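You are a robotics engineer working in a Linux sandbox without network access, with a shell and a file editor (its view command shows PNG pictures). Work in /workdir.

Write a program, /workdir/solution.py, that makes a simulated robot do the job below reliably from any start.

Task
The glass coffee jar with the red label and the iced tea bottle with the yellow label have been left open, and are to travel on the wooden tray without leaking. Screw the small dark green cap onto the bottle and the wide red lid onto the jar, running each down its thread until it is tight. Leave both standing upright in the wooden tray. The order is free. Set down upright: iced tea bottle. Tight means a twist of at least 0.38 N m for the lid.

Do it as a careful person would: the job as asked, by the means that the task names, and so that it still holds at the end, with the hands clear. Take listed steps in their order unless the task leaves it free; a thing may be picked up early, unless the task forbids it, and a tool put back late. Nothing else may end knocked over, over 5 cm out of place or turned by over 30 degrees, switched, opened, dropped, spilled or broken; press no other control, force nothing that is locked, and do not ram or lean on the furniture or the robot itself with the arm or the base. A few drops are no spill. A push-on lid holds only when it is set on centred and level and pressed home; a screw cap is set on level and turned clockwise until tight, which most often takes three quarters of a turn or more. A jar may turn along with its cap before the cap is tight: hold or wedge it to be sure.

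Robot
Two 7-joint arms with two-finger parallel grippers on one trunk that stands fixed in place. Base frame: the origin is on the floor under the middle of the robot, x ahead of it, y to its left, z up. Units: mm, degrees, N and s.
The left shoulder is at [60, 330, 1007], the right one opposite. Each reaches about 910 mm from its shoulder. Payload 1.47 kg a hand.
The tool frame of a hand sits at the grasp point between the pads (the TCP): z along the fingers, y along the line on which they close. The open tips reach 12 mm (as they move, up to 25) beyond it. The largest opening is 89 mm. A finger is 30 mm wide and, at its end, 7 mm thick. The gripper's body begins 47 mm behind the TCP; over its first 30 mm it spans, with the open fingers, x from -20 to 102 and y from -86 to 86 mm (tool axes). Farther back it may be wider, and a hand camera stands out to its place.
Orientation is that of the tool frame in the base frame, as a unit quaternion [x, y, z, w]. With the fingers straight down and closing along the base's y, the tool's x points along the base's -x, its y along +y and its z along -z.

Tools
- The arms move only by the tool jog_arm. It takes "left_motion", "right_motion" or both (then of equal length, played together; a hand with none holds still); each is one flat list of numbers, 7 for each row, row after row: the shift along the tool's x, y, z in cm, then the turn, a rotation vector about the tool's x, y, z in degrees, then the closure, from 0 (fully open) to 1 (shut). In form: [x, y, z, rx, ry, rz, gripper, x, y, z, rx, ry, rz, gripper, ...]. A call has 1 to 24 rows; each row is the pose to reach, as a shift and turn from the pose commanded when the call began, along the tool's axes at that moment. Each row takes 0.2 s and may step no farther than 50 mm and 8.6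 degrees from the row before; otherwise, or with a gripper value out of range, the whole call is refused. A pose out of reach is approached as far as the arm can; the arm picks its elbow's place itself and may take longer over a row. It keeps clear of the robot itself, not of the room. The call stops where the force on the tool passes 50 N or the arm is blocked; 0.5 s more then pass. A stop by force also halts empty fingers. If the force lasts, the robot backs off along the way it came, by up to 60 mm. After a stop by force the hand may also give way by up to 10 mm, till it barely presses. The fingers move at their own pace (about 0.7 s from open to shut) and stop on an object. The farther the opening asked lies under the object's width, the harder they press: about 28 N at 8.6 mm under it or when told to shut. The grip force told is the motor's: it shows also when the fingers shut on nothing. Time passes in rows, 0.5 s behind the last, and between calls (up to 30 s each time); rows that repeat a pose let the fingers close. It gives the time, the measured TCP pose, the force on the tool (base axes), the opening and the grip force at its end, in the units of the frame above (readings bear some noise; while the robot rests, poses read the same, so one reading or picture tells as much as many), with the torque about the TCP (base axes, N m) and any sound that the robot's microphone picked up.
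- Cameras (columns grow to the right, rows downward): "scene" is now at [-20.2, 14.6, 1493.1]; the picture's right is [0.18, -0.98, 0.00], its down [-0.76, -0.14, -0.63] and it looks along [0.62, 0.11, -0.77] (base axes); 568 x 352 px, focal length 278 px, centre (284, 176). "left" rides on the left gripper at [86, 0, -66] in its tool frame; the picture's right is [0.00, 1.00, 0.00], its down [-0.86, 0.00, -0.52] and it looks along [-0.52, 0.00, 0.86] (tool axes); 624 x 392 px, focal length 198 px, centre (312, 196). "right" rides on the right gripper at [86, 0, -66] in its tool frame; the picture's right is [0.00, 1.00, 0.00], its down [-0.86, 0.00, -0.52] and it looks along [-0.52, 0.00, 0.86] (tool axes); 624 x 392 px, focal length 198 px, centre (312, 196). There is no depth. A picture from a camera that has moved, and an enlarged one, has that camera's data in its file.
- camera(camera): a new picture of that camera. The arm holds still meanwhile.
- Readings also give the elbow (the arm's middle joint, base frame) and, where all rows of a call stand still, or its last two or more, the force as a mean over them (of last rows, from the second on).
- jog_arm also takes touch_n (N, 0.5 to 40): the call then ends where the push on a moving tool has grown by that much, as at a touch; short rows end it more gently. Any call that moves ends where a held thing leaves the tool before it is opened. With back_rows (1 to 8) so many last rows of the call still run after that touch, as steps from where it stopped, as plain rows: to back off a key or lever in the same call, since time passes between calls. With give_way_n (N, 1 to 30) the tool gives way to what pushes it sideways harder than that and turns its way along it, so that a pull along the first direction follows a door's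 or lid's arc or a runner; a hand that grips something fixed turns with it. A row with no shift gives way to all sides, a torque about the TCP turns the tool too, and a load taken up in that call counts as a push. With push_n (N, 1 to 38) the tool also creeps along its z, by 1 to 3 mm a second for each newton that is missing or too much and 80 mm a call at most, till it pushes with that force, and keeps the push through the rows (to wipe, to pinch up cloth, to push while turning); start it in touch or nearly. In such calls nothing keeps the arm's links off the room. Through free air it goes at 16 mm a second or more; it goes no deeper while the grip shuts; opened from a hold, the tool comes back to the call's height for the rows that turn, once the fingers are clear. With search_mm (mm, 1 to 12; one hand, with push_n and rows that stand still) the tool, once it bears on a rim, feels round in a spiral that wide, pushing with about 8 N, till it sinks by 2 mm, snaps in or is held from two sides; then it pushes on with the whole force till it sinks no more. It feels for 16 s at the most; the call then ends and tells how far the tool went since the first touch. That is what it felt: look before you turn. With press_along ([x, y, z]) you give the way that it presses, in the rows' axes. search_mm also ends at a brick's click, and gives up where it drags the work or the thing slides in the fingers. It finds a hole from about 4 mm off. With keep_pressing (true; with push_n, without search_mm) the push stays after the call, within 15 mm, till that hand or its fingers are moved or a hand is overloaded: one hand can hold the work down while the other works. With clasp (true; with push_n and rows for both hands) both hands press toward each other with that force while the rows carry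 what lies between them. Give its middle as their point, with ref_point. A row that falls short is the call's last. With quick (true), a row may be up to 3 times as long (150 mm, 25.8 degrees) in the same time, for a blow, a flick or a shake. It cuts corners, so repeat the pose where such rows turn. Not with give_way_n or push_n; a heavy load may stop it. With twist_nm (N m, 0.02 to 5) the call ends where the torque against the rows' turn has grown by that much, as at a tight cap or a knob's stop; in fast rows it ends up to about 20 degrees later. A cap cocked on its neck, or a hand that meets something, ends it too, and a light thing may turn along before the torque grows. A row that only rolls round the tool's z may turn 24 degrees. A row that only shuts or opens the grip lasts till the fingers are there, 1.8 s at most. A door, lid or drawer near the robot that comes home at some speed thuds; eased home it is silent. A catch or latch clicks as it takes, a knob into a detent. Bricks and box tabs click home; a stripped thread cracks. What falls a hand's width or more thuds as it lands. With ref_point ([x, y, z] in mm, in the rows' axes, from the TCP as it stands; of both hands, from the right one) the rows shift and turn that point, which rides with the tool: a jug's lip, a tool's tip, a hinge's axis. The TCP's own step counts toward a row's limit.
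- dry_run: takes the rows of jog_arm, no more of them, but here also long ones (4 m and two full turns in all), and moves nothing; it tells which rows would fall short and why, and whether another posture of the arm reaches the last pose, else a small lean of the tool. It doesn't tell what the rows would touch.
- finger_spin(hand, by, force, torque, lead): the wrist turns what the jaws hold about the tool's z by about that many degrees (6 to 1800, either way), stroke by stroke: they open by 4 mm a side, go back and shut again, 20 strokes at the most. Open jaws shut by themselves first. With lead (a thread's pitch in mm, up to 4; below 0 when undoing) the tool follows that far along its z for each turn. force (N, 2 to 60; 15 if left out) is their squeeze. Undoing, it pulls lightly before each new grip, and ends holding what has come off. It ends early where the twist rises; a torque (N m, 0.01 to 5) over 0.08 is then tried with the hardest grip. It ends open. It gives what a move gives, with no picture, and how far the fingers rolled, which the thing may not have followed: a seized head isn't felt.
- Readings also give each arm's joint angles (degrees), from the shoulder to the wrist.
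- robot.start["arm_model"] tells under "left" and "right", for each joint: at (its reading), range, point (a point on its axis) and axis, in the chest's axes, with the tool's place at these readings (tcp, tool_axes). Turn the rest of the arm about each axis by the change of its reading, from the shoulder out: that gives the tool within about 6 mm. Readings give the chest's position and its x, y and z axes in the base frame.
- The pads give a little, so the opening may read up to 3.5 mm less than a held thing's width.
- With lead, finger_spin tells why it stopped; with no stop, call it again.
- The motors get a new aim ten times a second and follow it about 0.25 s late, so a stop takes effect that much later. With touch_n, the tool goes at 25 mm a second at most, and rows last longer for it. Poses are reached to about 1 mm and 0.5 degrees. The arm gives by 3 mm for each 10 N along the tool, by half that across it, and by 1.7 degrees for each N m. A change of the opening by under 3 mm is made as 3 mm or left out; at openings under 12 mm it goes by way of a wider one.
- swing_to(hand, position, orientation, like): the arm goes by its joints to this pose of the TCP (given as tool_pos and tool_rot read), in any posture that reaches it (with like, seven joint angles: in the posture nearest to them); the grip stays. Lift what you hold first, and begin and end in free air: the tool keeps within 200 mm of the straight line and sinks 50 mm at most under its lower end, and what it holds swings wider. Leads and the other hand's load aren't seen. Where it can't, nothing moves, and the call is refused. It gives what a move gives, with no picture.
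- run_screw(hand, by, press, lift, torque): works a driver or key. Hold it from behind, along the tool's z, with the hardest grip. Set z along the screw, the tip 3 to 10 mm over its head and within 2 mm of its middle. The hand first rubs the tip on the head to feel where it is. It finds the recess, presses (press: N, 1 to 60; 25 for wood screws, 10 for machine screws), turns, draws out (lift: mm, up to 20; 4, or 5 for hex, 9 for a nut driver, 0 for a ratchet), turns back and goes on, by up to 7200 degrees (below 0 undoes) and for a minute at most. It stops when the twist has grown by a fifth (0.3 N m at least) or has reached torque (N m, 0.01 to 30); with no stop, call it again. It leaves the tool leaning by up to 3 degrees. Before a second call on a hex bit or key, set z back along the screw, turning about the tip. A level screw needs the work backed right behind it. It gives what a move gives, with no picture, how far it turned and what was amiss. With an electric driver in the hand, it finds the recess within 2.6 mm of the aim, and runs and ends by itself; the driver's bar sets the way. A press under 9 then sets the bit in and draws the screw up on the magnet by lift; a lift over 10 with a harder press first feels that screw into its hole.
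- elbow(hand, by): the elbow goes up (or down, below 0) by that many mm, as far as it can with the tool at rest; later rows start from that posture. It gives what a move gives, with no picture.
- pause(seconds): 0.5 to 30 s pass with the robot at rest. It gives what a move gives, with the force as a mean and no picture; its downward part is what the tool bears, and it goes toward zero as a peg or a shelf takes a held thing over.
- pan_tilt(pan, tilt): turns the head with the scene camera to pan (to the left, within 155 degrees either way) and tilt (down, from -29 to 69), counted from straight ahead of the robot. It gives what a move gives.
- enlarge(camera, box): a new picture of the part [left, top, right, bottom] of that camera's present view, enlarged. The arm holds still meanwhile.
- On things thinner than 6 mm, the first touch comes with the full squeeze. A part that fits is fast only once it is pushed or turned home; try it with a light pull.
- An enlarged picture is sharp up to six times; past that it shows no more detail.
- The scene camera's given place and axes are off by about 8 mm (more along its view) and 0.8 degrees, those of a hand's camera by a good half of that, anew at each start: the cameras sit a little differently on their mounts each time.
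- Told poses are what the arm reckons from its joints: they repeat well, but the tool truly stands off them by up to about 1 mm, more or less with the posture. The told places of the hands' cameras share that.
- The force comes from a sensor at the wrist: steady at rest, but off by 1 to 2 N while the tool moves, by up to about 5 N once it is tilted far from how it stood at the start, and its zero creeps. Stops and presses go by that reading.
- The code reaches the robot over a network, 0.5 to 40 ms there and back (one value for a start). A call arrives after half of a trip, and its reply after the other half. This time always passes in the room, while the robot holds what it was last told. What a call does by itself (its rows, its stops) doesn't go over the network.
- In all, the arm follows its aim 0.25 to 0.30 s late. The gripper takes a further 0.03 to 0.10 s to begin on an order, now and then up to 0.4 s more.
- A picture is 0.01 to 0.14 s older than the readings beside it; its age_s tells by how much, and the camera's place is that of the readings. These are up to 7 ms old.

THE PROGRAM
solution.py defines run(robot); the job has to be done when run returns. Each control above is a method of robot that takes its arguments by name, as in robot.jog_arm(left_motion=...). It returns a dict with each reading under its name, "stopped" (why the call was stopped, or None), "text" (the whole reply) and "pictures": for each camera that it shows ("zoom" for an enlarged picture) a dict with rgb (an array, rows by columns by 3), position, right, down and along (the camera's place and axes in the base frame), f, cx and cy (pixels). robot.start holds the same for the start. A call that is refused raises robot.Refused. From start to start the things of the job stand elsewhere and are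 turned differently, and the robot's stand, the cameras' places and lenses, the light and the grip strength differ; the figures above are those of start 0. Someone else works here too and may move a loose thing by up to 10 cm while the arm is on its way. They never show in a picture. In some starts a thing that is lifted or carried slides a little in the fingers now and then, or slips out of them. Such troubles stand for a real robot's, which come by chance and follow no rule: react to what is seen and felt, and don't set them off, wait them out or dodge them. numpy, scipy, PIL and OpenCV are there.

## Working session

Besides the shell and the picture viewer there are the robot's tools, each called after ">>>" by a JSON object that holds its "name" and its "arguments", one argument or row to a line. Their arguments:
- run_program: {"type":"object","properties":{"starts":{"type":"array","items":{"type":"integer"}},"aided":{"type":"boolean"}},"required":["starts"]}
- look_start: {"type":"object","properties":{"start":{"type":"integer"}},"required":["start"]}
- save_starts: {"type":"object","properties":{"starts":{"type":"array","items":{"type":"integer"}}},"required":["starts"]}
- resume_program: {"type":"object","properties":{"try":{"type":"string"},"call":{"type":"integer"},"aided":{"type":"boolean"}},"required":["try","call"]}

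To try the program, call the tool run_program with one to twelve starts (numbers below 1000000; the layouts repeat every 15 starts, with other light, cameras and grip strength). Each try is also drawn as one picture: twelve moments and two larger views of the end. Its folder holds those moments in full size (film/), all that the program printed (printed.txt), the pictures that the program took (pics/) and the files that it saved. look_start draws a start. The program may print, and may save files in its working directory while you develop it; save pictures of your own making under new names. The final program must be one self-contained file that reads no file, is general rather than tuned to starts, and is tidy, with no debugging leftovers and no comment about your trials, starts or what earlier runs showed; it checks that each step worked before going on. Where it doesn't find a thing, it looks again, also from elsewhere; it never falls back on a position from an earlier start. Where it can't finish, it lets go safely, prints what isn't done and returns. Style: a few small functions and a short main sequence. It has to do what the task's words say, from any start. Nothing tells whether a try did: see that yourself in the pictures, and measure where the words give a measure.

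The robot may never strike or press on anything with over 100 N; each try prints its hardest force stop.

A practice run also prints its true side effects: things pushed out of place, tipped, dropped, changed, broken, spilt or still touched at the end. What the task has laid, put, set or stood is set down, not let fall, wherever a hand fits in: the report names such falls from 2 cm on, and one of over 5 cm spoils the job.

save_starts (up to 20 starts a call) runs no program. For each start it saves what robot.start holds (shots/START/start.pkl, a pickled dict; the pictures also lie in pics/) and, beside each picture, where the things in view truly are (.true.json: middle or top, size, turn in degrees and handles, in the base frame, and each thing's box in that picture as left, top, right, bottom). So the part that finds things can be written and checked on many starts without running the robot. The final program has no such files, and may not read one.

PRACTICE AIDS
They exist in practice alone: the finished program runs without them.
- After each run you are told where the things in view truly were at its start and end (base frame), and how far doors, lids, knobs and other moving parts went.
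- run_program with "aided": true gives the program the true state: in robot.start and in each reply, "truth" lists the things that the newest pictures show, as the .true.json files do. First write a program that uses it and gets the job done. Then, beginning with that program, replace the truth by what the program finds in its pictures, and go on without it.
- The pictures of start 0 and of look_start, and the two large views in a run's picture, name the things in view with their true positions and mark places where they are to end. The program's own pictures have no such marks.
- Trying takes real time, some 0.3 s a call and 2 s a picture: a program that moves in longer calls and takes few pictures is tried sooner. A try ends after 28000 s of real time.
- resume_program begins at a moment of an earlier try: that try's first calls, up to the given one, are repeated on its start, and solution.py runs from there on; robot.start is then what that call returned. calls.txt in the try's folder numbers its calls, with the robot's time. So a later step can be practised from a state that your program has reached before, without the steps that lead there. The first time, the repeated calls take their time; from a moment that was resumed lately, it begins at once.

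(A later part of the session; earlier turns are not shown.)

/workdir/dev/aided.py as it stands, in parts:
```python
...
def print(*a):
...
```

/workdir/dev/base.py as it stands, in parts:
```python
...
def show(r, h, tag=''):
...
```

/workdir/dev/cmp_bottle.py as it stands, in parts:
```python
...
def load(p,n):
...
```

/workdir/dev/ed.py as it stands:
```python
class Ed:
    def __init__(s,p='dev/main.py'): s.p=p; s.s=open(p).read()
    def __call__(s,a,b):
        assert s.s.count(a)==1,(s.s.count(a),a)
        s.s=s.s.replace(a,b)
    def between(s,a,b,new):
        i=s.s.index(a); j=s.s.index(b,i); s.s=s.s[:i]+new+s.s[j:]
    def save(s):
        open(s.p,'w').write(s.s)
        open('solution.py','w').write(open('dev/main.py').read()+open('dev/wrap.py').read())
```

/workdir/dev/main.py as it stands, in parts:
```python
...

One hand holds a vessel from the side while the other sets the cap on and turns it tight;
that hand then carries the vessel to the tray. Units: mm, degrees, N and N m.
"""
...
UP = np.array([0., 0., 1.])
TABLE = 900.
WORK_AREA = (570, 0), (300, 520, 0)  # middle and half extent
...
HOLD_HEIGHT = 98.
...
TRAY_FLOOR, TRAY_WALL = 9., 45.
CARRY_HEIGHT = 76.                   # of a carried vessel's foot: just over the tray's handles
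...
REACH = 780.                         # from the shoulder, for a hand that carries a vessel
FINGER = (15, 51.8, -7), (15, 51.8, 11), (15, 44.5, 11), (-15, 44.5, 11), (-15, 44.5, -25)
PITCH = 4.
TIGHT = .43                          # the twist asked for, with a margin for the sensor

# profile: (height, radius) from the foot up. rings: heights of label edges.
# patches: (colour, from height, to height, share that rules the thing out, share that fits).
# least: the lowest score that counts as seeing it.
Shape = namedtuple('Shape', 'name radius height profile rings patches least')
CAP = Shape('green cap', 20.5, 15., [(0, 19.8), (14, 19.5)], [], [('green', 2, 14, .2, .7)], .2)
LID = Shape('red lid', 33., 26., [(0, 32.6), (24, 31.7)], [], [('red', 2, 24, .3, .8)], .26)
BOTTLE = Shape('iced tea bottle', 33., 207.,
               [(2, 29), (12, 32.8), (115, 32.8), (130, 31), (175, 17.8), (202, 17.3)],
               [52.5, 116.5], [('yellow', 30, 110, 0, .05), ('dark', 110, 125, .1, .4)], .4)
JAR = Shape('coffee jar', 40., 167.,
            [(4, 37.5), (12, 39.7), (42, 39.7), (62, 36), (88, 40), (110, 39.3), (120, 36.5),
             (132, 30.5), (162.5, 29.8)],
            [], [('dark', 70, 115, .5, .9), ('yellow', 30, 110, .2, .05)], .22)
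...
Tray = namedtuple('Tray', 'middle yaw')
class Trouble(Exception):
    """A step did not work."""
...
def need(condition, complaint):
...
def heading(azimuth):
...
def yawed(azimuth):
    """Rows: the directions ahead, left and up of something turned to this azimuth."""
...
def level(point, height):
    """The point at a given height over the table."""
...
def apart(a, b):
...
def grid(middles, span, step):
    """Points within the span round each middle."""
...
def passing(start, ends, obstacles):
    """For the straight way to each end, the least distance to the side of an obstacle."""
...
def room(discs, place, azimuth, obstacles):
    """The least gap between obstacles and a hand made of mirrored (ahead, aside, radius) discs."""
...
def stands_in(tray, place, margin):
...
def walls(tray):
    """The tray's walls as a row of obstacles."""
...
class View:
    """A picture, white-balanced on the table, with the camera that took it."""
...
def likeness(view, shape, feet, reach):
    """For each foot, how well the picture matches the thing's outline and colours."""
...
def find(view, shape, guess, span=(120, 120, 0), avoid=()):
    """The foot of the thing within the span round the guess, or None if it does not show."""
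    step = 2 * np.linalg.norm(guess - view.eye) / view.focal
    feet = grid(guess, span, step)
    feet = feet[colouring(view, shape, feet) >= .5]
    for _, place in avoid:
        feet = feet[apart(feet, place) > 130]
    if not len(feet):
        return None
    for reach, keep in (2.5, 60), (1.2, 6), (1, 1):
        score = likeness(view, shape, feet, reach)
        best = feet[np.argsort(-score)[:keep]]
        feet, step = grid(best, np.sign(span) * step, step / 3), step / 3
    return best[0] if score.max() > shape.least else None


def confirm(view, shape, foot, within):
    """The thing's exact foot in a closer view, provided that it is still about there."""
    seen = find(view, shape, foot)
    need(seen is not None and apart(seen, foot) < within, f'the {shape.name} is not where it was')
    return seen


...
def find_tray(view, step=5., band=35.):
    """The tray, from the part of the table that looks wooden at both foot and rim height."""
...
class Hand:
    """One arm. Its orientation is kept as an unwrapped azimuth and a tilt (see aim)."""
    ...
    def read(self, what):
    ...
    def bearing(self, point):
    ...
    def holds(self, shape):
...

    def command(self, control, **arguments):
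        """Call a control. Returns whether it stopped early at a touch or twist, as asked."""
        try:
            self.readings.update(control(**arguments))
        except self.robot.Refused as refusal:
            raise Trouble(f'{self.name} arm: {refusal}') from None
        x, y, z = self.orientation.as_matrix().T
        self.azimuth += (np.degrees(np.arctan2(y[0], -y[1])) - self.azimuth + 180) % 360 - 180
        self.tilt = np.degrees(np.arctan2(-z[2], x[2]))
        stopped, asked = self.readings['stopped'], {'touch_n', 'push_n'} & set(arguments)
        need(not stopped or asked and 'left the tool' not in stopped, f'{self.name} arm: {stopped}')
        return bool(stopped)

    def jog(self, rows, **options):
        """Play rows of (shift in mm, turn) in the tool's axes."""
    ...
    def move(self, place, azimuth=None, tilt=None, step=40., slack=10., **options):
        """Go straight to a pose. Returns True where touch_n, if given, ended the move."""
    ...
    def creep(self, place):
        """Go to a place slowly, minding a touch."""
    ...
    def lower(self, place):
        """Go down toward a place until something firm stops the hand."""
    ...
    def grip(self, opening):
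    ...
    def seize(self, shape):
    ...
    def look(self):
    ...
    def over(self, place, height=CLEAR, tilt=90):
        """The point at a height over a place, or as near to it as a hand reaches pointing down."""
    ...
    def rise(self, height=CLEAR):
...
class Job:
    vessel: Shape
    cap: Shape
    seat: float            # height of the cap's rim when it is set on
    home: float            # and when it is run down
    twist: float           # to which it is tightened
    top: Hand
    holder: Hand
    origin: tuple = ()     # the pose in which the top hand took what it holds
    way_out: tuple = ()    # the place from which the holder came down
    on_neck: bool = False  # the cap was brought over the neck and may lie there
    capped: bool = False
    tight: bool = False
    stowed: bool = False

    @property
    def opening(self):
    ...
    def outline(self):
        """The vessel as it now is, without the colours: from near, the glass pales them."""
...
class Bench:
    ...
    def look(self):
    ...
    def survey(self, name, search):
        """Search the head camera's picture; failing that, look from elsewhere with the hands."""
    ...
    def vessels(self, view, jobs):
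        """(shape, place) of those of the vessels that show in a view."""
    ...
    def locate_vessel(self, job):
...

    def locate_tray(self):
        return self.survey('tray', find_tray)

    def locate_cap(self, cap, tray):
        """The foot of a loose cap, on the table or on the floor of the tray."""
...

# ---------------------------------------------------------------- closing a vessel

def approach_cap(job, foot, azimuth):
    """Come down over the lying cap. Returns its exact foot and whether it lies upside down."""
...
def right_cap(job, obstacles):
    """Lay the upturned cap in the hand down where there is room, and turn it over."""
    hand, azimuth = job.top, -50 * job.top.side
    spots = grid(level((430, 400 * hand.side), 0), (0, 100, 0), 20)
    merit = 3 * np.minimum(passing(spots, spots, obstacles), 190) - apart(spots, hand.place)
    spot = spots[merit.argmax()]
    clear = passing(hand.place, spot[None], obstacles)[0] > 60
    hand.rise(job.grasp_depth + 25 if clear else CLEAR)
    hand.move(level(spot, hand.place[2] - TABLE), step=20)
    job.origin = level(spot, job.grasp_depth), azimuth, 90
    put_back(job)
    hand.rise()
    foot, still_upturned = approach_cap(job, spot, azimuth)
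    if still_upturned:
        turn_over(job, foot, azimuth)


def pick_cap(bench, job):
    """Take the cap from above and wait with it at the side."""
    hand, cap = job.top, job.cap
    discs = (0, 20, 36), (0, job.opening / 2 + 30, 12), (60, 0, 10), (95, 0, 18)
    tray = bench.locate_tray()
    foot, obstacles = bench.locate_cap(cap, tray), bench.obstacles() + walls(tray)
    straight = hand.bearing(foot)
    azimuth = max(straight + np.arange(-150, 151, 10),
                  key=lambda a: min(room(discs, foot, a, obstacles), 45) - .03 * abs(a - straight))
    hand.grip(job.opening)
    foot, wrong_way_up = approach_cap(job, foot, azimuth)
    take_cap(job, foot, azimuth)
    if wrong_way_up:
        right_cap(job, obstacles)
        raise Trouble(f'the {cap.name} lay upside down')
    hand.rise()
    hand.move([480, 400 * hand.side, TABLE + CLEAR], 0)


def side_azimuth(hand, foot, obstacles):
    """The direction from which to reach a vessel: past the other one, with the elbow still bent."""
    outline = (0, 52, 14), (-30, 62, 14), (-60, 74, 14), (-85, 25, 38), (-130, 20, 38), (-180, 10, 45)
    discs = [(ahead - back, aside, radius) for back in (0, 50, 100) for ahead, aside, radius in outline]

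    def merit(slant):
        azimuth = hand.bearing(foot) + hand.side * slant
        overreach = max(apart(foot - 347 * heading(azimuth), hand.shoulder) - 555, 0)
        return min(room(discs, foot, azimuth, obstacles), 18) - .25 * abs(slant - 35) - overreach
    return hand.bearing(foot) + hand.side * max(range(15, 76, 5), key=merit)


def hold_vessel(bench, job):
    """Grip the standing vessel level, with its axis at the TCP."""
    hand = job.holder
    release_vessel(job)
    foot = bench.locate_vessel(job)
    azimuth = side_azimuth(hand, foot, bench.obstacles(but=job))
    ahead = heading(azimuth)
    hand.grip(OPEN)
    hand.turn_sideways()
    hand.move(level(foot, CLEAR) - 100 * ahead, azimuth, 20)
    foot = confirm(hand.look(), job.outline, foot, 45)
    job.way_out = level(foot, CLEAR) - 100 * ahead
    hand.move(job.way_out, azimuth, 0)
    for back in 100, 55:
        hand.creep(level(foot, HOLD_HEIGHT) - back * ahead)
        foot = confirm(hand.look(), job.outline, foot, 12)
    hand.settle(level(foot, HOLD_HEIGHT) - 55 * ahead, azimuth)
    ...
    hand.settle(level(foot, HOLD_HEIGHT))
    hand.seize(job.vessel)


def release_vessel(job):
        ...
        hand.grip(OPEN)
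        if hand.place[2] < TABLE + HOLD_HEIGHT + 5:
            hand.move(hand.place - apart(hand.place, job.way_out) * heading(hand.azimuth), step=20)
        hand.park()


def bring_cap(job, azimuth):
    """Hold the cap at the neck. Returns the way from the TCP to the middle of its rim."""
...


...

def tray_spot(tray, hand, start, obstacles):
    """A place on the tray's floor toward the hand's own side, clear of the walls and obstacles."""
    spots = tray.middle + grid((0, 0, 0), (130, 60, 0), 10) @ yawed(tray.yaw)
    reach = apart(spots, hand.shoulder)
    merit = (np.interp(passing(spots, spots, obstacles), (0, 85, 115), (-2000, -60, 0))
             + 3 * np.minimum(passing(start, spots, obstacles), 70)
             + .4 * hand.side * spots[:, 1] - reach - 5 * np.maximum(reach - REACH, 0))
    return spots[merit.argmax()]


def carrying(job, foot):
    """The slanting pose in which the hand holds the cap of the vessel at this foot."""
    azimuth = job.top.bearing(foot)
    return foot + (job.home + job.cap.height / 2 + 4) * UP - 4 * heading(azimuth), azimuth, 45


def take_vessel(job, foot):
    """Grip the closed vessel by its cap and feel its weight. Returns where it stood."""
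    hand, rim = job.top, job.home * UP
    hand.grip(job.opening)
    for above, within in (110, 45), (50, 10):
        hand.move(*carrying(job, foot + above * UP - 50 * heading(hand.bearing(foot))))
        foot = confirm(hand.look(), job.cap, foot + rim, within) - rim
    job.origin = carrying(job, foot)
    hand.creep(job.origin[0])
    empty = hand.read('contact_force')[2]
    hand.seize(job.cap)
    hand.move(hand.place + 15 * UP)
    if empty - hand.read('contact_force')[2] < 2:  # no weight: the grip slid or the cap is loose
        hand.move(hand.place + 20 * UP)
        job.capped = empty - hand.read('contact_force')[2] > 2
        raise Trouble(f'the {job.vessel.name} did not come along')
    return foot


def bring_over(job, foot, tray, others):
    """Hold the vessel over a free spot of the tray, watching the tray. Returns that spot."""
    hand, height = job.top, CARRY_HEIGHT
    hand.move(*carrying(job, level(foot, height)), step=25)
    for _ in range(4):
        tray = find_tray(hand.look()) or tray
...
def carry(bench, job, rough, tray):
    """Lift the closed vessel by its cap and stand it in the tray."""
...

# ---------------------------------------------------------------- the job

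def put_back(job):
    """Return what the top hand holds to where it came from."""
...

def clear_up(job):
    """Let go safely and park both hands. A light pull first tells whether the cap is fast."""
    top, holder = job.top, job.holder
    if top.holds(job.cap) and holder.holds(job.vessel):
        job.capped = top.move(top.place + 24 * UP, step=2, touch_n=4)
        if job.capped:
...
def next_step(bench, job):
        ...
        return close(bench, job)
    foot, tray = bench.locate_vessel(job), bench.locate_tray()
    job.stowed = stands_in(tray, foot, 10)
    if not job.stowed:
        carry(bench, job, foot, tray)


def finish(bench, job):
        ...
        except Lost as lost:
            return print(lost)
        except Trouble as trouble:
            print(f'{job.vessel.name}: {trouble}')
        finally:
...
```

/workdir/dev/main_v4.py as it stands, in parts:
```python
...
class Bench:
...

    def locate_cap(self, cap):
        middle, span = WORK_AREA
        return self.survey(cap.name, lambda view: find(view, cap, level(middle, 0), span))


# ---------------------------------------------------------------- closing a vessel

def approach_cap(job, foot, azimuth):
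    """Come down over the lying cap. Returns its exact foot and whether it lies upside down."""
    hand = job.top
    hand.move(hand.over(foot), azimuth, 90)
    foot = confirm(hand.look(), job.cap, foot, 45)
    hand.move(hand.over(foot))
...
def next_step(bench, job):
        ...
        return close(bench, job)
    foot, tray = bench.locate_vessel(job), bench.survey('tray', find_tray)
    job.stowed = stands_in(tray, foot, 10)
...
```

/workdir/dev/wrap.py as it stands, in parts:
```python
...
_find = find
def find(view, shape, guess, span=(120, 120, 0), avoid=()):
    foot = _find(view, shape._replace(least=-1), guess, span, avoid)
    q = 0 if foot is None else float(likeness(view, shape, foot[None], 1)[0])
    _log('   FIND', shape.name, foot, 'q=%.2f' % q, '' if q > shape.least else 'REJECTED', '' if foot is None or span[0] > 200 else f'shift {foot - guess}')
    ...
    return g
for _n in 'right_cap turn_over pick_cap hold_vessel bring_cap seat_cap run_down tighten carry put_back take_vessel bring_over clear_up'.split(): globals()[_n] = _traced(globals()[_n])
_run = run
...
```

```bash
cd /workdir && cat > dev/far_eval.py <<'E'
import sys,pickle,numpy as np,glob,re
sys.path.insert(0,'/workdir/dev')
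from main import *
from multiprocessing import Pool
np.set_printoptions(precision=2,suppress=True)
items=[]
for r in sorted(sum((glob.glob(f'/workdir/runs/{p}*') for p in sys.argv[1:]),[])):
    L=open(r+'/log.txt').read().split('\n'); k=0; seen=set(); closed=set()
    for i,l in enumerate(L[:-1]):
        if l.startswith('>> hold_vessel'): k=0
        m=re.search(r'picture (d\d+) \w+ hold_vessel',l); f=re.search(r'FIND (iced tea bottle|coffee jar) \[(.*?)\].*shift \[(.*)\]',L[i+1])
        if l.startswith('>> tighten'): closed.add(name)
        if m and f:
            k+=1; name=f[1]; key=name,name in closed
            if k==1 and key not in seen:
                seen.add(key); items.append((r,m[1],name,key[1],np.array(f[2].split(),float)-np.array(f[3].split(),float)))
def work(it):
    r,d,name,closed,g=it
    job=Job(BOTTLE,CAP,194.5,191.5,0,0,0,on_neck=closed) if name[0]=='i' else Job(JAR,LID,143.6,141,0,0,0,on_neck=closed)
    sh=job.outline._replace(least=-1); v=View(pickle.load(open(f'{r}/{d}_hold_vessel.pkl','rb'))['pic'])
    def go(g,s):
        p=find(v,sh,g,(s,s,0)); return p,likeness(v,sh,p[None],1)[0]
    t,q=go(g,40); res=dict(r=r[-12:],name=name[0]+'c'*closed,q=q)
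    for s in 60,75,120:
        res['true',s]=apart(go(g,s)[0],t)<8
        res['false',s]=[q2 for a in range(0,360,60) for gg in [g+100*heading(a+len(r)*7+int(r[-1])*13)] for p,q2 in [go(gg,s)] if apart(p,gg)<45]
    return res
R=Pool(2).map(work,items)
for n in sorted({x['name'] for x in R}):
    X=[x for x in R if x['name']==n]; print(n,len(X),'true q',np.sort([x['q'] for x in X])[:5])
    for s in 60,75,120:
        F=np.sort(sum((x['false',s] for x in X),[]))[::-1]
        print('  span',s,'true lost',[x['r'] for x in X if not x['true',s]],'false accepted',len(F),'of',6*len(X),F[:8])
E
time python3 dev/far_eval.py 017 025 031
```

```text
c 28 true q [0.24 0.24 0.24 0.24 0.24]
  span 60 true lost [] false accepted 41 of 168 [0.27 0.19 0.17 0.16 0.16 0.16 0.15 0.15]
  span 75 true lost [] false accepted 16 of 168 [0.27 0.19 0.17 0.16 0.16 0.15 0.14 0.14]
  span 120 true lost [] false accepted 1 of 168 [0.26]
cc 6 true q [0.28 0.3  0.31 0.32 0.33]
  span 60 true lost [] false accepted 3 of 36 [0.31 0.16 0.08]
  span 75 true lost [] false accepted 2 of 36 [0.31 0.11]
  span 120 true lost ['031_start137'] false accepted 1 of 36 [0.31]
i 22 true q [0.4  0.45 0.47 0.47 0.47]
  span 60 true lost [] false accepted 19 of 132 [0.44 0.43 0.42 0.42 0.41 0.4  0.39 0.38]
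  span 75 true lost [] false accepted 8 of 132 [0.43 0.42 0.41 0.37 0.37 0.36 0.33 0.25]
  span 120 true lost [] false accepted 0 of 132 []
real	1m35.320s
user	2m55.184s
sys	0m12.795s
```

```bash
cd /workdir && python3 - <<'E'
import sys; sys.path.insert(0,'dev')
from ed import Ed
e=Ed()
e('''def find(view, shape, guess, span=(120, 120, 0), avoid=()):
    """The foot of the thing within the span round the guess, or None if it does not show."""
''','''def find(view, shape, guess, span, avoid=(), doubt=0.):
    """The foot of the thing within the span round the guess, or None if it does not show.

    doubt is the share of the score that a match loses for each mm that it lies off the guess.
    """
''')
e('''        score = likeness(view, shape, feet, reach)
        best''','''        score = likeness(view, shape, feet, reach) * (1 - doubt * apart(feet, guess))
        best''')
e("seen = find(view, shape, foot)\n","seen = find(view, shape, foot, (120, 120, 0), doubt=.0025)\n")
e.save()
w=open('dev/wrap.py').read()
w=w.replace("def find(view, shape, guess, span=(120, 120, 0), avoid=()):\n    foot = _find(view, shape._replace(least=-1), guess, span, avoid)","def find(view, shape, guess, span, avoid=(), doubt=0.):\n    foot = _find(view, shape._replace(least=-1), guess, span, avoid, doubt)")
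w=w.replace("q = 0 if foot is None else float(likeness(view, shape, foot[None], 1)[0])","q = 0 if foot is None else float(likeness(view, shape, foot[None], 1)[0]) * (1 - doubt * apart(foot, guess))")
open('dev/wrap.py','w').write(w)
s=open('dev/far_eval.py').read()
s=s.replace("p=find(v,sh,g,(s,s,0)); return","p=find(v,sh,g,(40,40,0) if s==40 else (120,120,0),doubt=0 if s==40 else s); return").replace("60,75,120",".0015,.0025,.0035")
open('dev/far_eval.py','w').write(s)
E
time python3 dev/far_eval.py 017 025 031
```

```text
c 28 true q [0.24 0.24 0.24 0.24 0.24]
  span 0.0015 true lost [] false accepted 0 of 168 []
  span 0.0025 true lost [] false accepted 0 of 168 []
  span 0.0035 true lost [] false accepted 1 of 168 [0.26]
cc 6 true q [0.28 0.3  0.31 0.32 0.33]
  span 0.0015 true lost ['031_start137'] false accepted 1 of 36 [0.31]
  span 0.0025 true lost [] false accepted 1 of 36 [0.31]
  span 0.0035 true lost [] false accepted 1 of 36 [0.31]
i 22 true q [0.4  0.45 0.47 0.47 0.47]
  span 0.0015 true lost [] false accepted 0 of 132 []
  span 0.0025 true lost [] false accepted 6 of 132 [0.45 0.43 0.42 0.42 0.36 0.35]
  span 0.0035 true lost [] false accepted 13 of 132 [0.45 0.43 0.42 0.42 0.41 0.4  0.39 0.37]
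real	2m10.489s
user	3m56.496s
sys	0m21.179s
```

```bash
cd /workdir && cat > dev/tray_err.py <<'E'
import sys,glob,re,json,numpy as np
np.set_printoptions(precision=0,suppress=True)
T={s:[x for x in json.load(open(glob.glob(f'/workdir/shots/{s}/**/*scene*.true.json',recursive=True)[0]))['things'] if x['name']=='tray'][0] for s in range(15)}
E=[]
for r in sorted(sum((glob.glob(f'/workdir/runs/{p}*') for p in sys.argv[1:]),[])):
    L=open(r+'/log.txt').read().split('\n'); t=np.array(T[int(r.split('start')[1])%15]['top'][:2])
    for i,l in enumerate(L):
        if l.startswith('>> carry'):
            tr=np.array(re.search(r'\[(.*?)\]',L[i-1])[1].split(',')[:2],float)
            fs=[x for x in L[i:i+16] if 'shift' in x][:2]
            if len(fs)<2: continue
            err=sum(np.array(re.search(r'shift \[(.*)\]',x)[1].split()[:2],float) for x in fs)
            E.append((*(tr-t),*(tr+err-t),'green' in fs[0]))
E=np.array(E)
for g in 0,1:
    X=E[E[:,4]==g]; print('bottle' if g else 'jar',len(X),'mean',X.mean(0)[:4],'sd',X.std(0)[:4],'max',abs(X).max(0)[:4])
E
python3 dev/tray_err.py 017 018 022 025; grep -h -A3 '>> bring_over' runs/025_start14[0-9]/log.txt | grep -E 'jog r' | sed -E 's/.*F (\[[^]]*\]).*/\1/' | tr '\n' ' '
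```

```text
jar 49 mean [-4. -0.  1.  0.] sd [13. 10.  5.  5.] max [38. 25. 13. 13.]
bottle 46 mean [-3.  1.  5. -2.] sd [18. 10. 11.  4.] max [48. 30. 36. 10.]
[-0.7  0.2 -3.9] [-0.6  0.  -4.3] [ 0.2  0.1 -3.9] [-0.1  0.9 -4.4] [ 0.4  0.1 -4. ] [ 0.4 -0.1 -4.4] [ 0.2  0.3 -4.7] [-0.4  1.1 -4.3] [ 0.3 -0.3 -4.5] [ 0.1  0.5 -3.2] 
```

```bash
cd /workdir && cp dev/main.py dev/main_v5.py && python3 - <<'E'
import sys; sys.path.insert(0,'dev')
from ed import Ed
e=Ed()
e('''One hand holds a vessel from the side while the other sets the cap on and turns it tight;
that hand then carries the vessel to the tray. Units: mm, degrees, N and N m.''',
'''One hand holds a vessel from the side while the other sets the cap on and turns it tight.
The closed vessel is then carried to the tray. Units: mm, degrees, N and N m.''')
e('''PITCH = 4.
''','''PITCH = 4.
''')
# hand outlines as constants
e('''TIGHT = .43                          # the twist asked for, with a margin for the sensor
''','''TIGHT = .43                          # the twist asked for, with a margin for the sensor

# A level hand seen from above, as (ahead, aside, radius) discs round its TCP.
LEVEL_HAND = np.array([(0, 0, 40), (0, 52, 14), (-30, 62, 14), (-60, 74, 14),
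                       (-85, 25, 38), (-130, 20, 38), (-180, 10, 45)])
''')
e('''    outline = (0, 52, 14), (-30, 62, 14), (-60, 74, 14), (-85, 25, 38), (-130, 20, 38), (-180, 10, 45)
    discs = [(ahead - back, aside, radius) for back in (0, 50, 100) for ahead, aside, radius in outline]
''','''    discs = np.vstack([LEVEL_HAND - (back, 0, 0) for back in (0, 50, 100)])
''')
e('''    def command(self, control''','''    def load(self):
        """The downward force on the hand at rest."""
        self.jog([np.zeros(6)] * 2)
        return -self.read('contact_force')[2]

    def command(self, control''')
e("    origin: tuple = ()     # the pose in which the top hand took what it holds","    origin: tuple = ()     # the pose in which a hand took what it carries")
# cap sighting with its surroundings from one view
e.between("    def locate_tray(self):","\n\n# ---------------------------------------------------------------- closing",'''    def locate_cap(self, cap):
        """The foot of a loose cap, with the vessels and the tray as the same view shows them."""
        middle, span = WORK_AREA

        def search(view):
            foot, tray = find(view, cap, level(middle, 0), span), find_tray(view)
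            if foot is None or tray is None:
                return None
            floor = TRAY_FLOOR if stands_in(tray, foot, 5) else 0
            return level(foot, floor), self.vessels(view, self.jobs), tray
        return self.survey(cap.name, search)
''')
e("bench.locate_vessel(job), bench.locate_tray()","bench.locate_vessel(job), bench.survey('tray', find_tray)")
# holding section moves ahead of the cap picking
i=e.s.index("def side_azimuth"); j=e.s.index("def bring_cap"); holding=e.s[i:j]; e.s=e.s[:i]+e.s[j:]
holding=holding.replace('''"""Grip the standing vessel level, with its axis at the TCP."""''','''"""Grip the standing vessel level, with its axis at the TCP. Returns its foot."""''')
holding=holding.replace("    hand.seize(job.vessel)\n","    hand.seize(job.vessel)\n    return foot\n")
holding=holding.replace('''        if hand.place[2] < TABLE + HOLD_HEIGHT + 5:
            hand.move(hand.place - apart(hand.place, job.way_out) * heading(hand.azimuth), step=20)
''','''        if hand.place[2] < TABLE + HOLD_HEIGHT + 30:
            back = min(apart(hand.place, job.way_out), 100)
            hand.move(hand.place - back * heading(hand.azimuth), step=20)
''')
holding+='''def make_room(bench, job, cap_foot, obstacles):
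    """Slide the vessel away from its cap, which lies too near to it to be picked up."""
    hand, foot = job.holder, hold_vessel(bench, job)

    def merit(shift):
        gap = room(LEVEL_HAND, foot + shift, hand.azimuth, obstacles)
        too_near_the_edge = max(380 - foot[0] - shift[0], 0)
        return apart(foot + shift, cap_foot) + 4 * min(gap, 15) - 3 * too_near_the_edge
    shift = max((80 * heading(azimuth) for azimuth in range(0, 360, 15)), key=merit)
    job.way_out = job.way_out + shift
    hand.move(hand.place + 4 * UP)
    hand.creep(hand.place + shift)
    hand.lower(level(hand.place, HOLD_HEIGHT - 4))


'''
e("# ---------------------------------------------------------------- closing a vessel\n\n",
  "# ---------------------------------------------------------------- holding a vessel\n\n"+holding+
  "# ---------------------------------------------------------------- picking up a cap\n\n")
e("def bring_cap(job, azimuth):","# ---------------------------------------------------------------- screwing it on\n\ndef bring_cap(job, azimuth):")
e('''    tray = bench.locate_tray()
    foot, obstacles = bench.locate_cap(cap, tray), bench.obstacles() + walls(tray)
    straight = hand.bearing(foot)
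''','''    foot, vessels, tray = bench.locate_cap(cap)
    obstacles, straight = vessels + walls(tray), hand.bearing(foot)
    for shape, place in vessels:
        if passing(hand.over(foot), foot[None], [(shape, place)])[0] < 45:
            if shape is job.vessel:
                make_room(bench, job, foot, [o for o in obstacles if o[0] is not shape])
            raise Trouble(f'the {cap.name} lay against the {shape.name}')
''')
e('''    put_back(job)
    hand.rise()
    foot, still''','''    put_back(job, hand)
    hand.grip(job.opening)
    hand.rise()
    foot, still''')
e.between("def tray_spot","# ---------------------------------------------------------------- the job",'''def tray_spot(tray, hand, start, obstacles):
    """A place on the tray's floor toward the hand's own side, clear of the walls and obstacles."""
    spots = tray.middle + grid((0, 0, 0), (130, 70, 0), 10) @ yawed(tray.yaw)
    reach = apart(spots, hand.shoulder)
    merit = (np.interp(passing(hand.shoulder, spots, obstacles), (0, 85, 115), (-2000, -100, 0))
             + 3 * np.minimum(passing(start, spots, obstacles), 70)
             + .4 * hand.side * spots[:, 1] - reach - 5 * np.maximum(reach - REACH, 0))
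    return spots[merit.argmax()]


def stow(job, hand, pose, foot, tray, others):
    """Take the held vessel to a free spot of the tray and lower it until it stands.

    pose gives the hand's pose for a place of the vessel's foot.
    """
    spot = tray_spot(tray, hand, foot, others)
    clear = passing(foot, spot[None], others)[0] > job.vessel.radius + 20
    height = CARRY_HEIGHT if clear else others[0][0].height + TRAY_FLOOR + 20
    for place in foot, spot:
        hand.move(*pose(level(place, height)), step=25)
    hand.lower(pose(spot)[0] - 12 * UP)
    need(hand.place[2] < pose(spot)[0][2] + 15, f'the {job.vessel.name} does not stand in the tray')


def carry_by_cap(bench, job, rough, tray):
    """Carry the closed vessel with a slanting hand, whose arm passes above the other vessel."""
    hand, rim, others = job.top, job.home * UP, bench.obstacles(but=job)

    def pose(foot):
        azimuth = hand.bearing(foot)
        return foot + rim + (job.cap.height / 2 + 4) * UP - 4 * heading(azimuth), azimuth, 45
    hand.grip(job.opening)
    foot = rough
    for above, within in (110, 45), (50, 10):
        hand.move(*pose(foot + above * UP - 50 * heading(hand.bearing(foot))))
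        foot = confirm(hand.look(), job.cap, foot + rim, within) - rim
    job.origin = pose(foot)
    hand.creep(job.origin[0])
    empty = hand.load()
    hand.seize(job.cap)
    hand.move(*pose(level(foot, CARRY_HEIGHT)), step=25)
    job.capped = hand.load() - empty > 2
    need(job.capped, f'the {job.vessel.name} did not come along')
    tray = find_tray(hand.look()) or tray
    stow(job, hand, pose, foot, tray, [(shape, place + foot - rough) for shape, place in others])
    hand.grip(job.opening)
    hand.move(hand.place + 60 * UP - 40 * heading(hand.azimuth), step=20)


def carry_by_body(bench, job, rough, tray):
    """Carry the closed vessel with a level hand, whose fingers keep it upright if it slips."""
    hand, others = job.holder, bench.obstacles(but=job)
    foot = hold_vessel(bench, job)
    job.origin = hand.place, hand.azimuth, 0
    tray, error = find_tray(bench.look()) or tray, foot - rough
    others = [(shape, place + error) for shape, place in others]

    def pose(place):
        return place + HOLD_HEIGHT * UP, side_azimuth(hand, place, others), 0
    stow(job, hand, pose, foot, tray._replace(middle=tray.middle + error), others)
    release_vessel(job)


''')
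e.between("def put_back(job):","def clear_up",'''def put_back(job, hand):
    """Return what the hand carries to where it came from."""
    place, azimuth, tilt = job.origin
    hand.move(hand.over(place, hand.place[2] - TABLE, tilt), azimuth, tilt, step=25)
    hand.lower(place - 10 * UP)


''')
e('''    if top.holds(job.cap) and holder.holds(job.vessel):
''','''    if holder.holds(job.vessel) and holder.place[2] > TABLE + HOLD_HEIGHT + 7:
        holder.rise(HOLD_HEIGHT + CARRY_HEIGHT)
        put_back(job, holder)
    if top.holds(job.cap) and holder.holds(job.vessel):
''')
e("        put_back(job)\n    top.grip","        put_back(job, top)\n    top.grip")
e('''        carry(bench, job, foot, tray)
''','''        last = all(other.stowed for other in bench.jobs if other is not job)
        (carry_by_body if last else carry_by_cap)(bench, job, foot, tray)
''')
e('''            return print(lost)
''','''            print(lost)
            return
''')
e.save()
w=open('dev/wrap.py').read()
w=w.replace("carry put_back take_vessel bring_over clear_up","carry_by_cap carry_by_body stow make_room put_back clear_up")
open('dev/wrap.py','w').write(w)
E
cat dev/main.py dev/wrap.py > solution.py
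cat > dev/plan_eval.py <<'E'
import sys,glob,json,numpy as np
sys.path.insert(0,'/workdir/dev')
from main import *
np.set_printoptions(precision=0,suppress=True)
L,R=Hand(None,'left',{}),Hand(None,'right',{})
for s in range(15):
    t=json.load(open(glob.glob(f'/workdir/shots/{s}/**/*scene*.true.json',recursive=True)[0]))['things']
    g=lambda n:[x for x in t if x['name'].startswith(n)][0]
    b,j=level(g('iced')['centre'],0),level(g('coffee')['centre'],0); tray=Tray(np.array(g('tray')['top']),g('tray')['yaw'])
    sb=tray_spot(tray,R,b,[(JAR,j)]); o=[(BOTTLE,sb)]; sj=tray_spot(tray,R,j,o); a0,a1=side_azimuth(R,j,o),side_azimuth(R,sj,o)
    gap=min(room(LEVEL_HAND,j+(sj-j)*k,a0+(a1-a0)*k,o) for k in np.linspace(0,1,20))
    print(s,'yaw',tray.yaw,'B',sb[:2],'pass %.0f'%passing(b,sb[None],[(JAR,j)])[0],'J',sj[:2],'apart %.0f az %.0f->%.0f gap %.0f reach %.0f wrist %.0f'%(apart(sb,sj),a0,a1,gap,apart(sj,R.shoulder),apart(sj-247*heading(a1),R.shoulder)))
E
python3 dev/plan_eval.py
```

```text
0 yaw -90.0 B [ 710. -180.] pass 99 J [710. -10.] apart 170 az 1->-9 gap 72 reach 724 wrist 541
1 yaw 6.0 B [ 705. -156.] pass 152 J [690. -17.] apart 140 az 8->-9 gap 44 reach 704 wrist 521
2 yaw 112.0 B [ 738. -157.] pass 187 J [682. -18.] apart 150 az 17->-8 gap 61 reach 696 wrist 513
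3 yaw -90.0 B [717. -80.] pass 185 J [717.  90.] apart 170 az 10->-2 gap 67 reach 780 wrist 595
4 yaw -93.0 B [729. -88.] pass 162 J [737.  62.] apart 150 az 10->-5 gap 48 reach 782 wrist 597
5 yaw -91.0 B [ 745. -219.] pass 93 J [748. -59.] apart 160 az 2->-13 gap 63 reach 739 wrist 555
6 yaw -90.0 B [ 728. -130.] pass 82 J [728.  40.] apart 170 az 3->-6 gap 70 reach 764 wrist 579
7 yaw 180.0 B [663. -74.] pass 190 J [663.  66.] apart 140 az 17->-2 gap 38 reach 721 wrist 538
8 yaw -90.0 B [690. -89.] pass 200 J [690.  91.] apart 180 az 17->-1 gap 76 reach 758 wrist 573
9 yaw -90.0 B [ 690. -222.] pass 102 J [690. -62.] apart 160 az 4->-12 gap 63 reach 685 wrist 503
10 yaw 18.0 B [ 704. -221.] pass 200 J [661. -88.] apart 140 az 10->-13 gap 52 reach 648 wrist 467
11 yaw -83.0 B [ 682. -181.] pass 121 J [663. -22.] apart 160 az 13->-8 gap 64 reach 677 wrist 495
12 yaw -92.0 B [669. -35.] pass 192 J [675. 144.] apart 180 az 13->3 gap 68 reach 777 wrist 591
13 yaw -90.0 B [753. -80.] pass 159 J [753.  60.] apart 140 az 7->-6 gap 41 reach 795 wrist 610
14 yaw 3.0 B [608. -52.] pass 95 J [601.  88.] apart 140 az 14->3 gap 37 reach 683 wrist 501
```

>>> {"name": "run_program", "arguments": {
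  "starts": [151,157,160,164,163,154]
}}

```text
start 151: the program ran to its end; ended at 439 s after 307 calls; force stops 0; side effects: none; picture: runs/032_start151/film.png
truly, at the start (base frame, mm): iced tea bottle middle [520.0, -113.0, 1001.0], turned -158.0 degrees; coffee jar middle [502.0, 78.0, 981.0], turned -115.0 degrees; tray top [827.0, -73.0, 909.0], turned 6.0 degrees; lid middle [440.0, -220.0, 907.0], turned -90.0 degrees; lid middle [539.0, 220.0, 913.0], turned -90.0 degrees
truly, at the end (base frame, mm): iced tea bottle middle [708.0, -153.0, 1010.0], turned -169.0 degrees; coffee jar middle [696.0, -26.0, 990.0], turned -133.0 degrees; tray top [826.0, -73.0, 909.0], turned 6.0 degrees; lid middle [708.0, -153.0, 1108.0], turned 16.0 degrees; sponge middle [650.0, 360.0, 916.0]
truly, parts that move: spray bottle trigger turns from 0 (shut) to 20 (open) degrees: -0 at the start, -0 to -0 on the way, -0 at the end
iced tea bottle: tight, in the tray
coffee jar: tight, in the tray

start 157: the program ran to its end; ended at 345 s after 237 calls; force stops 0; side effects: none; picture: runs/032_start157/film.png
truly, at the start (base frame, mm): iced tea bottle middle [433.0, -85.0, 1001.0], turned 45.0 degrees; coffee jar middle [431.0, 145.0, 981.0], turned -3.0 degrees; tray top [793.0, -4.0, 909.0], turned 180.0 degrees; lid middle [440.0, 266.0, 913.0], turned -90.0 degrees; lid middle [440.0, -220.0, 907.0], turned -90.0 degrees
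truly, at the end (base frame, mm): iced tea bottle middle [433.0, -85.0, 1001.0], turned 44.0 degrees; coffee jar middle [669.0, 71.0, 990.0], turned 2.0 degrees; tray top [793.0, -4.0, 909.0], turned 180.0 degrees; lid middle [302.0, -581.0, 907.0], turned -162.0 degrees; sponge middle [650.0, 360.0, 916.0]; lid middle [669.0, 71.0, 1063.0], turned -16.0 degrees
truly, parts that move: spray bottle trigger turns from 0 (shut) to 20 (open) degrees: -0 at the start, -0 to -0 on the way, -0 at the end
left arm: stopped in row 1 (right hand): the held thing left the tool; the commanded pose is now the measured one; trying again
the green cap is not on the iced tea bottle; trying again
iced tea bottle: the green cap is not on the iced tea bottle
the green cap is nowhere to be seen
the green cap is nowhere to be seen
iced tea bottle: NOT closed tight, NOT in the tray
coffee jar: tight, in the tray

start 160: the program ran to its end; ended at 662 s after 441 calls; force stops 0; side effects: none; picture: runs/032_start160/film.png
truly, at the start (base frame, mm): iced tea bottle middle [479.0, -190.0, 1001.0], turned -16.0 degrees; coffee jar middle [463.0, 72.0, 981.0], turned -157.0 degrees; tray top [806.0, -114.0, 909.0], turned 18.0 degrees; lid middle [452.0, 170.0, 913.0], turned -90.0 degrees; lid middle [390.0, -270.0, 907.0], turned -90.0 degrees; sponge middle [600.0, 310.0, 916.0]
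truly, at the end (base frame, mm): iced tea bottle middle [705.0, -221.0, 1010.0], turned -26.0 degrees; coffee jar middle [669.0, -90.0, 990.0], turned -179.0 degrees; tray top [806.0, -114.0, 909.0], turned 18.0 degrees; lid middle [705.0, -221.0, 1108.0], turned 125.0 degrees; sponge middle [600.0, 310.0, 916.0]; lid middle [669.0, -90.0, 1063.0], turned 75.0 degrees
truly, parts that move: spray bottle trigger turns from 0 (shut) to 20 (open) degrees: -0 at the start, -0 to -0 on the way, -0 at the end
left arm: stopped in row 5 (left hand): the held thing left the tool; the commanded pose is now the measured one; trying again
coffee jar: the red lid is not on the coffee jar
coffee jar: left arm: stopped in row 7 (left hand): the held thing left the tool; the commanded pose is now the measured one
coffee jar: the red lid lay upside down
coffee jar: right arm: stopped in row 4 (right hand): the held thing left the tool; the commanded pose is now the measured one
iced tea bottle: tight, in the tray
coffee jar: tight, in the tray

start 164: the program ran to its end; ended at 420 s after 280 calls; force stops 0; side effects: none; picture: runs/032_start164/film.png
truly, at the start (base frame, mm): iced tea bottle middle [372.0, -60.0, 1001.0], turned -165.0 degrees; coffee jar middle [420.0, 77.0, 981.0], turned -67.0 degrees; tray top [734.0, 25.0, 909.0], turned 3.0 degrees; lid middle [440.0, -220.0, 907.0], turned -90.0 degrees; lid middle [382.0, 220.0, 913.0], turned -90.0 degrees
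truly, at the end (base frame, mm): iced tea bottle middle [609.0, -50.0, 1010.0], turned -179.0 degrees; coffee jar middle [617.0, 91.0, 990.0], turned -80.0 degrees; tray top [733.0, 25.0, 909.0], turned 4.0 degrees; spray bottle trigger middle [774.0, 395.0, 1125.0], turned to -0.0 degrees (shut 0.0, open 20.0); lid middle [617.0, 91.0, 1063.0], turned -2.0 degrees; lid middle [609.0, -50.0, 1108.0], turned 1.0 degrees; sponge middle [650.0, 360.0, 916.0]; spray bottle middle [762.0, 360.0, 1035.0], turned -110.0 degrees
truly, parts that move: spray bottle trigger turns from 0 (shut) to 20 (open) degrees: -0 at the start, -0 to -0 on the way, -0 at the end
iced tea bottle: tight, in the tray
coffee jar: tight, in the tray

start 163: the program ran to its end; ended at 436 s after 288 calls; force stops 0; side effects: none; picture: runs/032_start163/film.png
truly, at the start (base frame, mm): iced tea bottle middle [459.0, -60.0, 1001.0], turned -84.0 degrees; coffee jar middle [571.0, 132.0, 981.0], turned -119.0 degrees; tray top [823.0, 50.0, 909.0], turned -90.0 degrees; lid middle [440.0, -170.0, 907.0], turned -90.0 degrees
truly, at the end (base frame, mm): iced tea bottle middle [747.0, -80.0, 1010.0], turned -100.0 degrees; coffee jar middle [766.0, 49.0, 990.0], turned -136.0 degrees; tray top [823.0, 50.0, 909.0], turned -90.0 degrees; sponge middle [650.0, 410.0, 916.0]
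truly, parts that move: spray bottle trigger turns from 0 (shut) to 20 (open) degrees: -0 at the start, -0 to -0 on the way, -0 at the end
iced tea bottle: tight, in the tray
coffee jar: tight, in the tray

start 154: the program ran to its end; ended at 433 s after 295 calls; force stops 0; side effects: none; picture: runs/032_start154/film.png
truly, at the start (base frame, mm): iced tea bottle middle [463.0, -23.0, 1001.0], turned -148.0 degrees; coffee jar middle [549.0, 164.0, 981.0], turned -111.0 degrees; tray top [806.0, 38.0, 909.0], turned -93.0 degrees; lid middle [452.0, 220.0, 913.0], turned -90.0 degrees; lid middle [490.0, -220.0, 907.0], turned -90.0 degrees
truly, at the end (base frame, mm): iced tea bottle middle [729.0, -86.0, 1010.0], turned -165.0 degrees; coffee jar middle [736.0, 65.0, 990.0], turned -128.0 degrees; tray top [806.0, 38.0, 909.0], turned -93.0 degrees; sponge middle [700.0, 360.0, 916.0]
truly, parts that move: spray bottle trigger turns from 0 (shut) to 20 (open) degrees: -0 at the start, -0 to -0 on the way, -0 at the end
iced tea bottle: tight, in the tray
coffee jar: tight, in the tray
```

```bash
cd /workdir; for s in 151 164 160 163; do echo == $s; tac runs/032_start$s/log.txt | awk '{print} />> stow/{exit}' | tac | head -13 | grep -v picture | cut -c1-135; done; grep -B12 -A3 '!! hold_vessel' runs/032_start157/log.txt | grep -v FIND | head -18 | cut -c1-140
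```

```text
== 151
>> stow
#280 t=407.9 jog r 4  [ 502.3   74.9 1073.8] F [ 0.3 -0.6 -5.8] T 0.15 gap 79.2 21.2  q [25, 5, 34, 127, -120, 63, 137] 
#281 t=411.0 jog r 9  [ 697.  -25. 1074.] F [ 0.2 -0.4 -6. ] T 0.1 gap 79.2 21.0  q [17, 23, 24, 104, -123, 62, 130] 
#282 t=414.5 jog r 14 {'touch_n': 3} [ 697.   -25.5 1032.7] F [-0.3 -0.7 -5.6] T 0.16 gap 79.2 20.8  q [18, 27, 23, 105, -126, 65, 134]
#283 t=416.6 jog r 13 {'touch_n': 3} [ 697.2  -26.8 1016.9] F [ 0.2 -0.7 -3.9] T 0.14 gap 79.2 20.7  q [18, 28, 23, 106, -127, 66, 137]
#284 t=417.6 jog r 8 {'touch_n': 3} [ 697.3  -26.8 1016.8] F [ 0.6 -0.5 -3.8] T 0.08 gap 79.2 21.0  q [18, 28, 23, 106, -127, 66, 137] 
#285 t=419.3 jog r 1  [ 696.9  -27.1 1016.7] F [0.3 0.7 1. ] T 0.0 gap 88.9 0.1  q [18, 28, 23, 106, -127, 66, 136] 
#286 t=421.2 jog r 6  [ 598.8  -11.3 1016.1] F [ 0.2 -0.3 -0.4] T 0.1 gap 88.9 0.1  q [23, 18, 27, 121, -120, 74, 139] 
#287 t=422.6 jog r 4  [ 598.2  -11.5 1169.8] F [ 0.5 -0.4 -0.2] T 0.1 gap 88.9 0.1  q [20, 4, 27, 114, -108, 61, 121] 
#288 t=424.3 jog r 5  [ 479.7 -100.2 1249.5] F [ 0.5 -0.5 -0.4] T 0.14 gap 88.9 0.0  q [24, -34, 2, 132, -142, 10, 143] 
#289 t=428.4 swi r 0 {'hand': 'right'} [ 400.1 -380.4 1249.9] F [ 0.7 -0.7 -0.5] T 0.09 gap 88.9 0.0  q [3, -41, -10, 115, 2, 77, -16] 
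>> clear_up
#290 t=429.1 jog l 1  [ 400.1  380.  1250.3] F [0.1 0.2 0.4] T -0.06 gap 88.9 0.0  q [3, -41, -10, 115, 1, 77, -16] 
== 164
>> stow
#253 t=390.0 jog r 4  [ 419.1   78.2 1074.7] F [ 0.2 -0.4 -6.7] T 0.03 gap 78.8 24.3  q [-3, -15, 65, 137, -113, 51, 144] 
#254 t=392.2 jog r 8  [ 618.1   88.8 1073.6] F [-0.3  0.3 -6.1] T -0.04 gap 78.8 23.5  q [1, 32, 58, 108, -132, 74, 123] 
#255 t=396.3 jog r 14 {'touch_n': 3} [ 618.2   89.3 1033.7] F [-0.3 -0.3 -6.5] T 0.01 gap 78.8 23.9  q [4, 36, 55, 109, -135, 77, 127] 
#256 t=398.3 jog r 13 {'touch_n': 3} [ 618.6   89.5 1016.6] F [-0.3 -0.2 -6.4] T 0.02 gap 78.8 24.0  q [5, 37, 54, 109, -137, 78, 128] 
#257 t=399.2 jog r 8 {'touch_n': 3} [ 618.7   89.2 1016.2] F [-0.2 -0.6 -6.1] T 0.05 gap 78.8 23.8  q [5, 37, 54, 109, -136, 78, 128] S
#258 t=400.9 jog r 1  [ 619.1   89.2 1016.3] F [ 0.1 -0.1  0.3] T 0.02 gap 88.5 0.1  q [5, 37, 53, 109, -136, 78, 128] 
#259 t=402.5 jog r 5  [ 518.7   85.3 1014.7] F [ 0.1 -0.5 -1.3] T 0.05 gap 88.5 0.0  q [6, 27, 59, 124, -127, 86, 133] 
#260 t=403.8 jog r 4  [ 517.2   86.1 1170.9] F [-0.4 -0.1 -1.4] T -0.02 gap 88.5 0.0  q [-8, 6, 69, 115, -110, 65, 120] 
#261 t=405.7 jog r 6  [ 479.7 -100.9 1250. ] F [-0.2 -0.3 -1.5] T 0.0 gap 88.5 0.1  q [18, -34, 7, 130, -148, 7, 152] 
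#262 t=409.7 swi r 0 {'hand': 'right'} [ 399.8 -380.6 1250. ] F [-0.3 -0.4 -0.5] T 0.01 gap 88.5 0.2  q [3, -41, -10, 115, 1, 77, -16] 
>> clear_up
#263 t=410.5 jog l 1  [ 400.   380.4 1250. ] F [ 0.7  0.8 -0.3] T -0.07 gap 88.5 0.1  q [9, -42, -13, 115, -2, 77, -13] 
== 160
>> stow
#414 t=631.5 jog r 4  [ 463.6   69.3 1074.1] F [-2.6 -2.6 -4.9] T 0.31 gap 78.0 28.1  q [17, -2, 44, 133, -117, 61, 140] 
#415 t=634.3 jog r 11  [ 669.5  -88.6 1074.1] F [-2.4 -2.1 -6.2] T 0.41 gap 77.3 25.0  q [6, 15, 31, 116, -122, 64, 133] 
#416 t=637.6 jog r 14 {'touch_n': 3} [ 670.3  -88.8 1032.5] F [-1.8 -2.5 -5.8] T 0.44 gap 77.3 25.6  q [8, 19, 30, 117, -125, 68, 137] 
#417 t=640.2 jog r 13 {'touch_n': 3} [ 670.   -88.7 1008.3] F [-1.5 -2.6 -4.5] T 0.41 gap 77.3 25.2  q [7, 23, 32, 118, -128, 71, 140] 
#418 t=641.2 jog r 5 {'touch_n': 3} [ 670.1  -88.7 1008.3] F [-1.7 -2.7 -3.5] T 0.43 gap 77.3 25.3  q [7, 23, 32, 118, -128, 71, 140] S
#419 t=642.2 jog r 1  [ 669.1  -88.4 1008.9] F [-2.  -2.5 -0.8] T 0.44 gap 88.9 0.1  q [7, 23, 32, 118, -128, 71, 140] 
#420 t=643.7 jog r 5  [ 572.   -65.4 1008.7] F [-2.1 -2.5 -0.7] T 0.43 gap 88.9 0.0  q [11, 13, 37, 131, -118, 78, 142] 
#421 t=645.2 jog r 5  [ 572.5  -65.3 1170.3] F [-2.1 -2.8 -0.8] T 0.48 gap 88.9 0.1  q [8, -6, 35, 123, -104, 59, 123] 
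#422 t=647.1 jog r 6  [ 479.7 -100.3 1249.5] F [-2.7 -2.6  0.9] T 0.24 gap 88.9 0.0  q [22, -34, 4, 131, -144, 9, 146] 
#423 t=651.8 swi r 0 {'hand': 'right'} [ 400.1 -380.1 1249.8] F [-1.1 -0.5  0.8] T 0.02 gap 88.9 0.0  q [3, -42, -10, 116, 1, 76, -16] 
>> clear_up
#424 t=652.5 jog l 1  [ 400.1  379.7 1250.5] F [0.6 0.3 0.3] T -0.04 gap 88.9 0.1  q [3, -41, -10, 115, 1, 77, -16] 
== 163
>> stow
#261 t=404.1 jog r 4  [ 568.6  133.  1074.2] F [-0.5  0.1 -4.9] T -0.03 gap 78.5 27.6  q [36, 20, 21, 108, -122, 61, 133] 
#262 t=406.4 jog r 9  [ 765.1   49.1 1074.3] F [-0.6  0.7 -4.5] T -0.07 gap 78.5 27.8  q [28, 40, 14, 77, -120, 55, 122] 
#263 t=409.9 jog r 14 {'touch_n': 3} [ 766.    49.1 1032.2] F [-0.4 -0.2 -4.8] T 0.03 gap 78.5 27.9  q [29, 44, 13, 78, -123, 57, 127] 
#264 t=412.9 jog r 13 {'touch_n': 3} [ 764.8   49.3 1006.8] F [-0.7  0.2 -3. ] T 0.01 gap 78.5 27.7  q [30, 45, 12, 78, -124, 58, 129] 
#265 t=414.0 jog r 4 {'touch_n': 3} [ 764.8   49.4 1006.8] F [ 0.2  0.7 -1.9] T -0.03 gap 78.5 27.9  q [30, 45, 12, 78, -124, 58, 129] 
#266 t=415.0 jog r 1  [ 764.8   49.3 1006.9] F [-0.2  0.4  0. ] T -0.07 gap 88.9 0.1  q [30, 45, 13, 78, -124, 58, 130] 
#267 t=416.6 jog r 5  [ 665.3   60.5 1007.1] F [-0.2 -0.2 -0.4] T 0.01 gap 88.9 0.1  q [34, 33, 14, 99, -121, 68, 134] 
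#268 t=418.1 jog r 5  [ 665.6   60.1 1169.4] F [-0.3  0.  -0.6] T -0.02 gap 88.9 0.1  q [32, 21, 16, 92, -110, 59, 116] 
#269 t=420.3 jog r 7  [ 479.4  -99.4 1250.1] F [-0.6  0.2  0. ] T -0.08 gap 88.9 0.1  q [28, -34, -1, 132, -138, 11, 138] 
#270 t=424.4 swi r 0 {'hand': 'right'} [ 400.3 -379.9 1249.9] F [-0.1 -0.4 -0.2] T 0.02 gap 88.9 0.0  q [3, -41, -10, 115, 2, 77, -16] 
>> clear_up
#271 t=425.2 jog l 1  [ 400.1  380.1 1249.8] F [-0.1  0.1 -0.5] T 0.0 gap 88.9 0.2  q [3, -41, -10, 115, 2, 76, -16] 
#27 t=40.8 jog r 1  [ 440.2 -218.8  926.3] F [0.  0.3 0.1] T 0.01 gap 64.8 0.1  q [14, -11, 3, 136, 1, 56, -20] 
#28 t=41.6 jog r 1  [ 438.9 -219.   927.4] F [-0.2  0.3  0.2] T 0.01 gap 64.8 0.0  q [14, -12, 3, 136, 1, 55, -20] 
#29 t=42.3 jog r 1  [ 440.4 -219.9  926.1] F [0.5 0.1 0. ] T 0.0 gap 64.8 0.0  q [13, -11, 3, 136, 0, 56, -20] 
#30 t=44.0 jog r 1  [ 440.4 -219.9  926.4] F [0.3 0.  0. ] T 0.01 gap 40.5 22.1  q [13, -11, 3, 136, 0, 56, -20] 
#31 t=45.9 jog r 7  [ 438.4 -220.9 1170.3] F [ 0.  -0.1 -0.1] T 0.01 gap 40.5 22.2  q [13, -13, 2, 97, 1, 96, -21] 
#32 t=47.7 jog r 6  [ 480.9 -399.6 1169.6] F [0.2 0.7 0.8] T 0.0 gap 37.2 2.1  q [1, -7, -9, 91, -1, 96, -8] 
>> hold_vessel
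#33 picture d006 scene survey
#34 picture d007 scene obstacles
#35 t=48.5 jog l 1  [ 400.4  379.6 1249.7] F [-0.1  1.2  0.3] T -0.07 gap 88.7 0.0  q [4, -41, -11, 115, 1, 77, -16] STOP
!! hold_vessel Trouble('left arm: stopped in row 1 (right hand): the held thing left the tool; the commanded pose is now the measured one')
>> hold_vessel
#36 picture d008 scene survey
```

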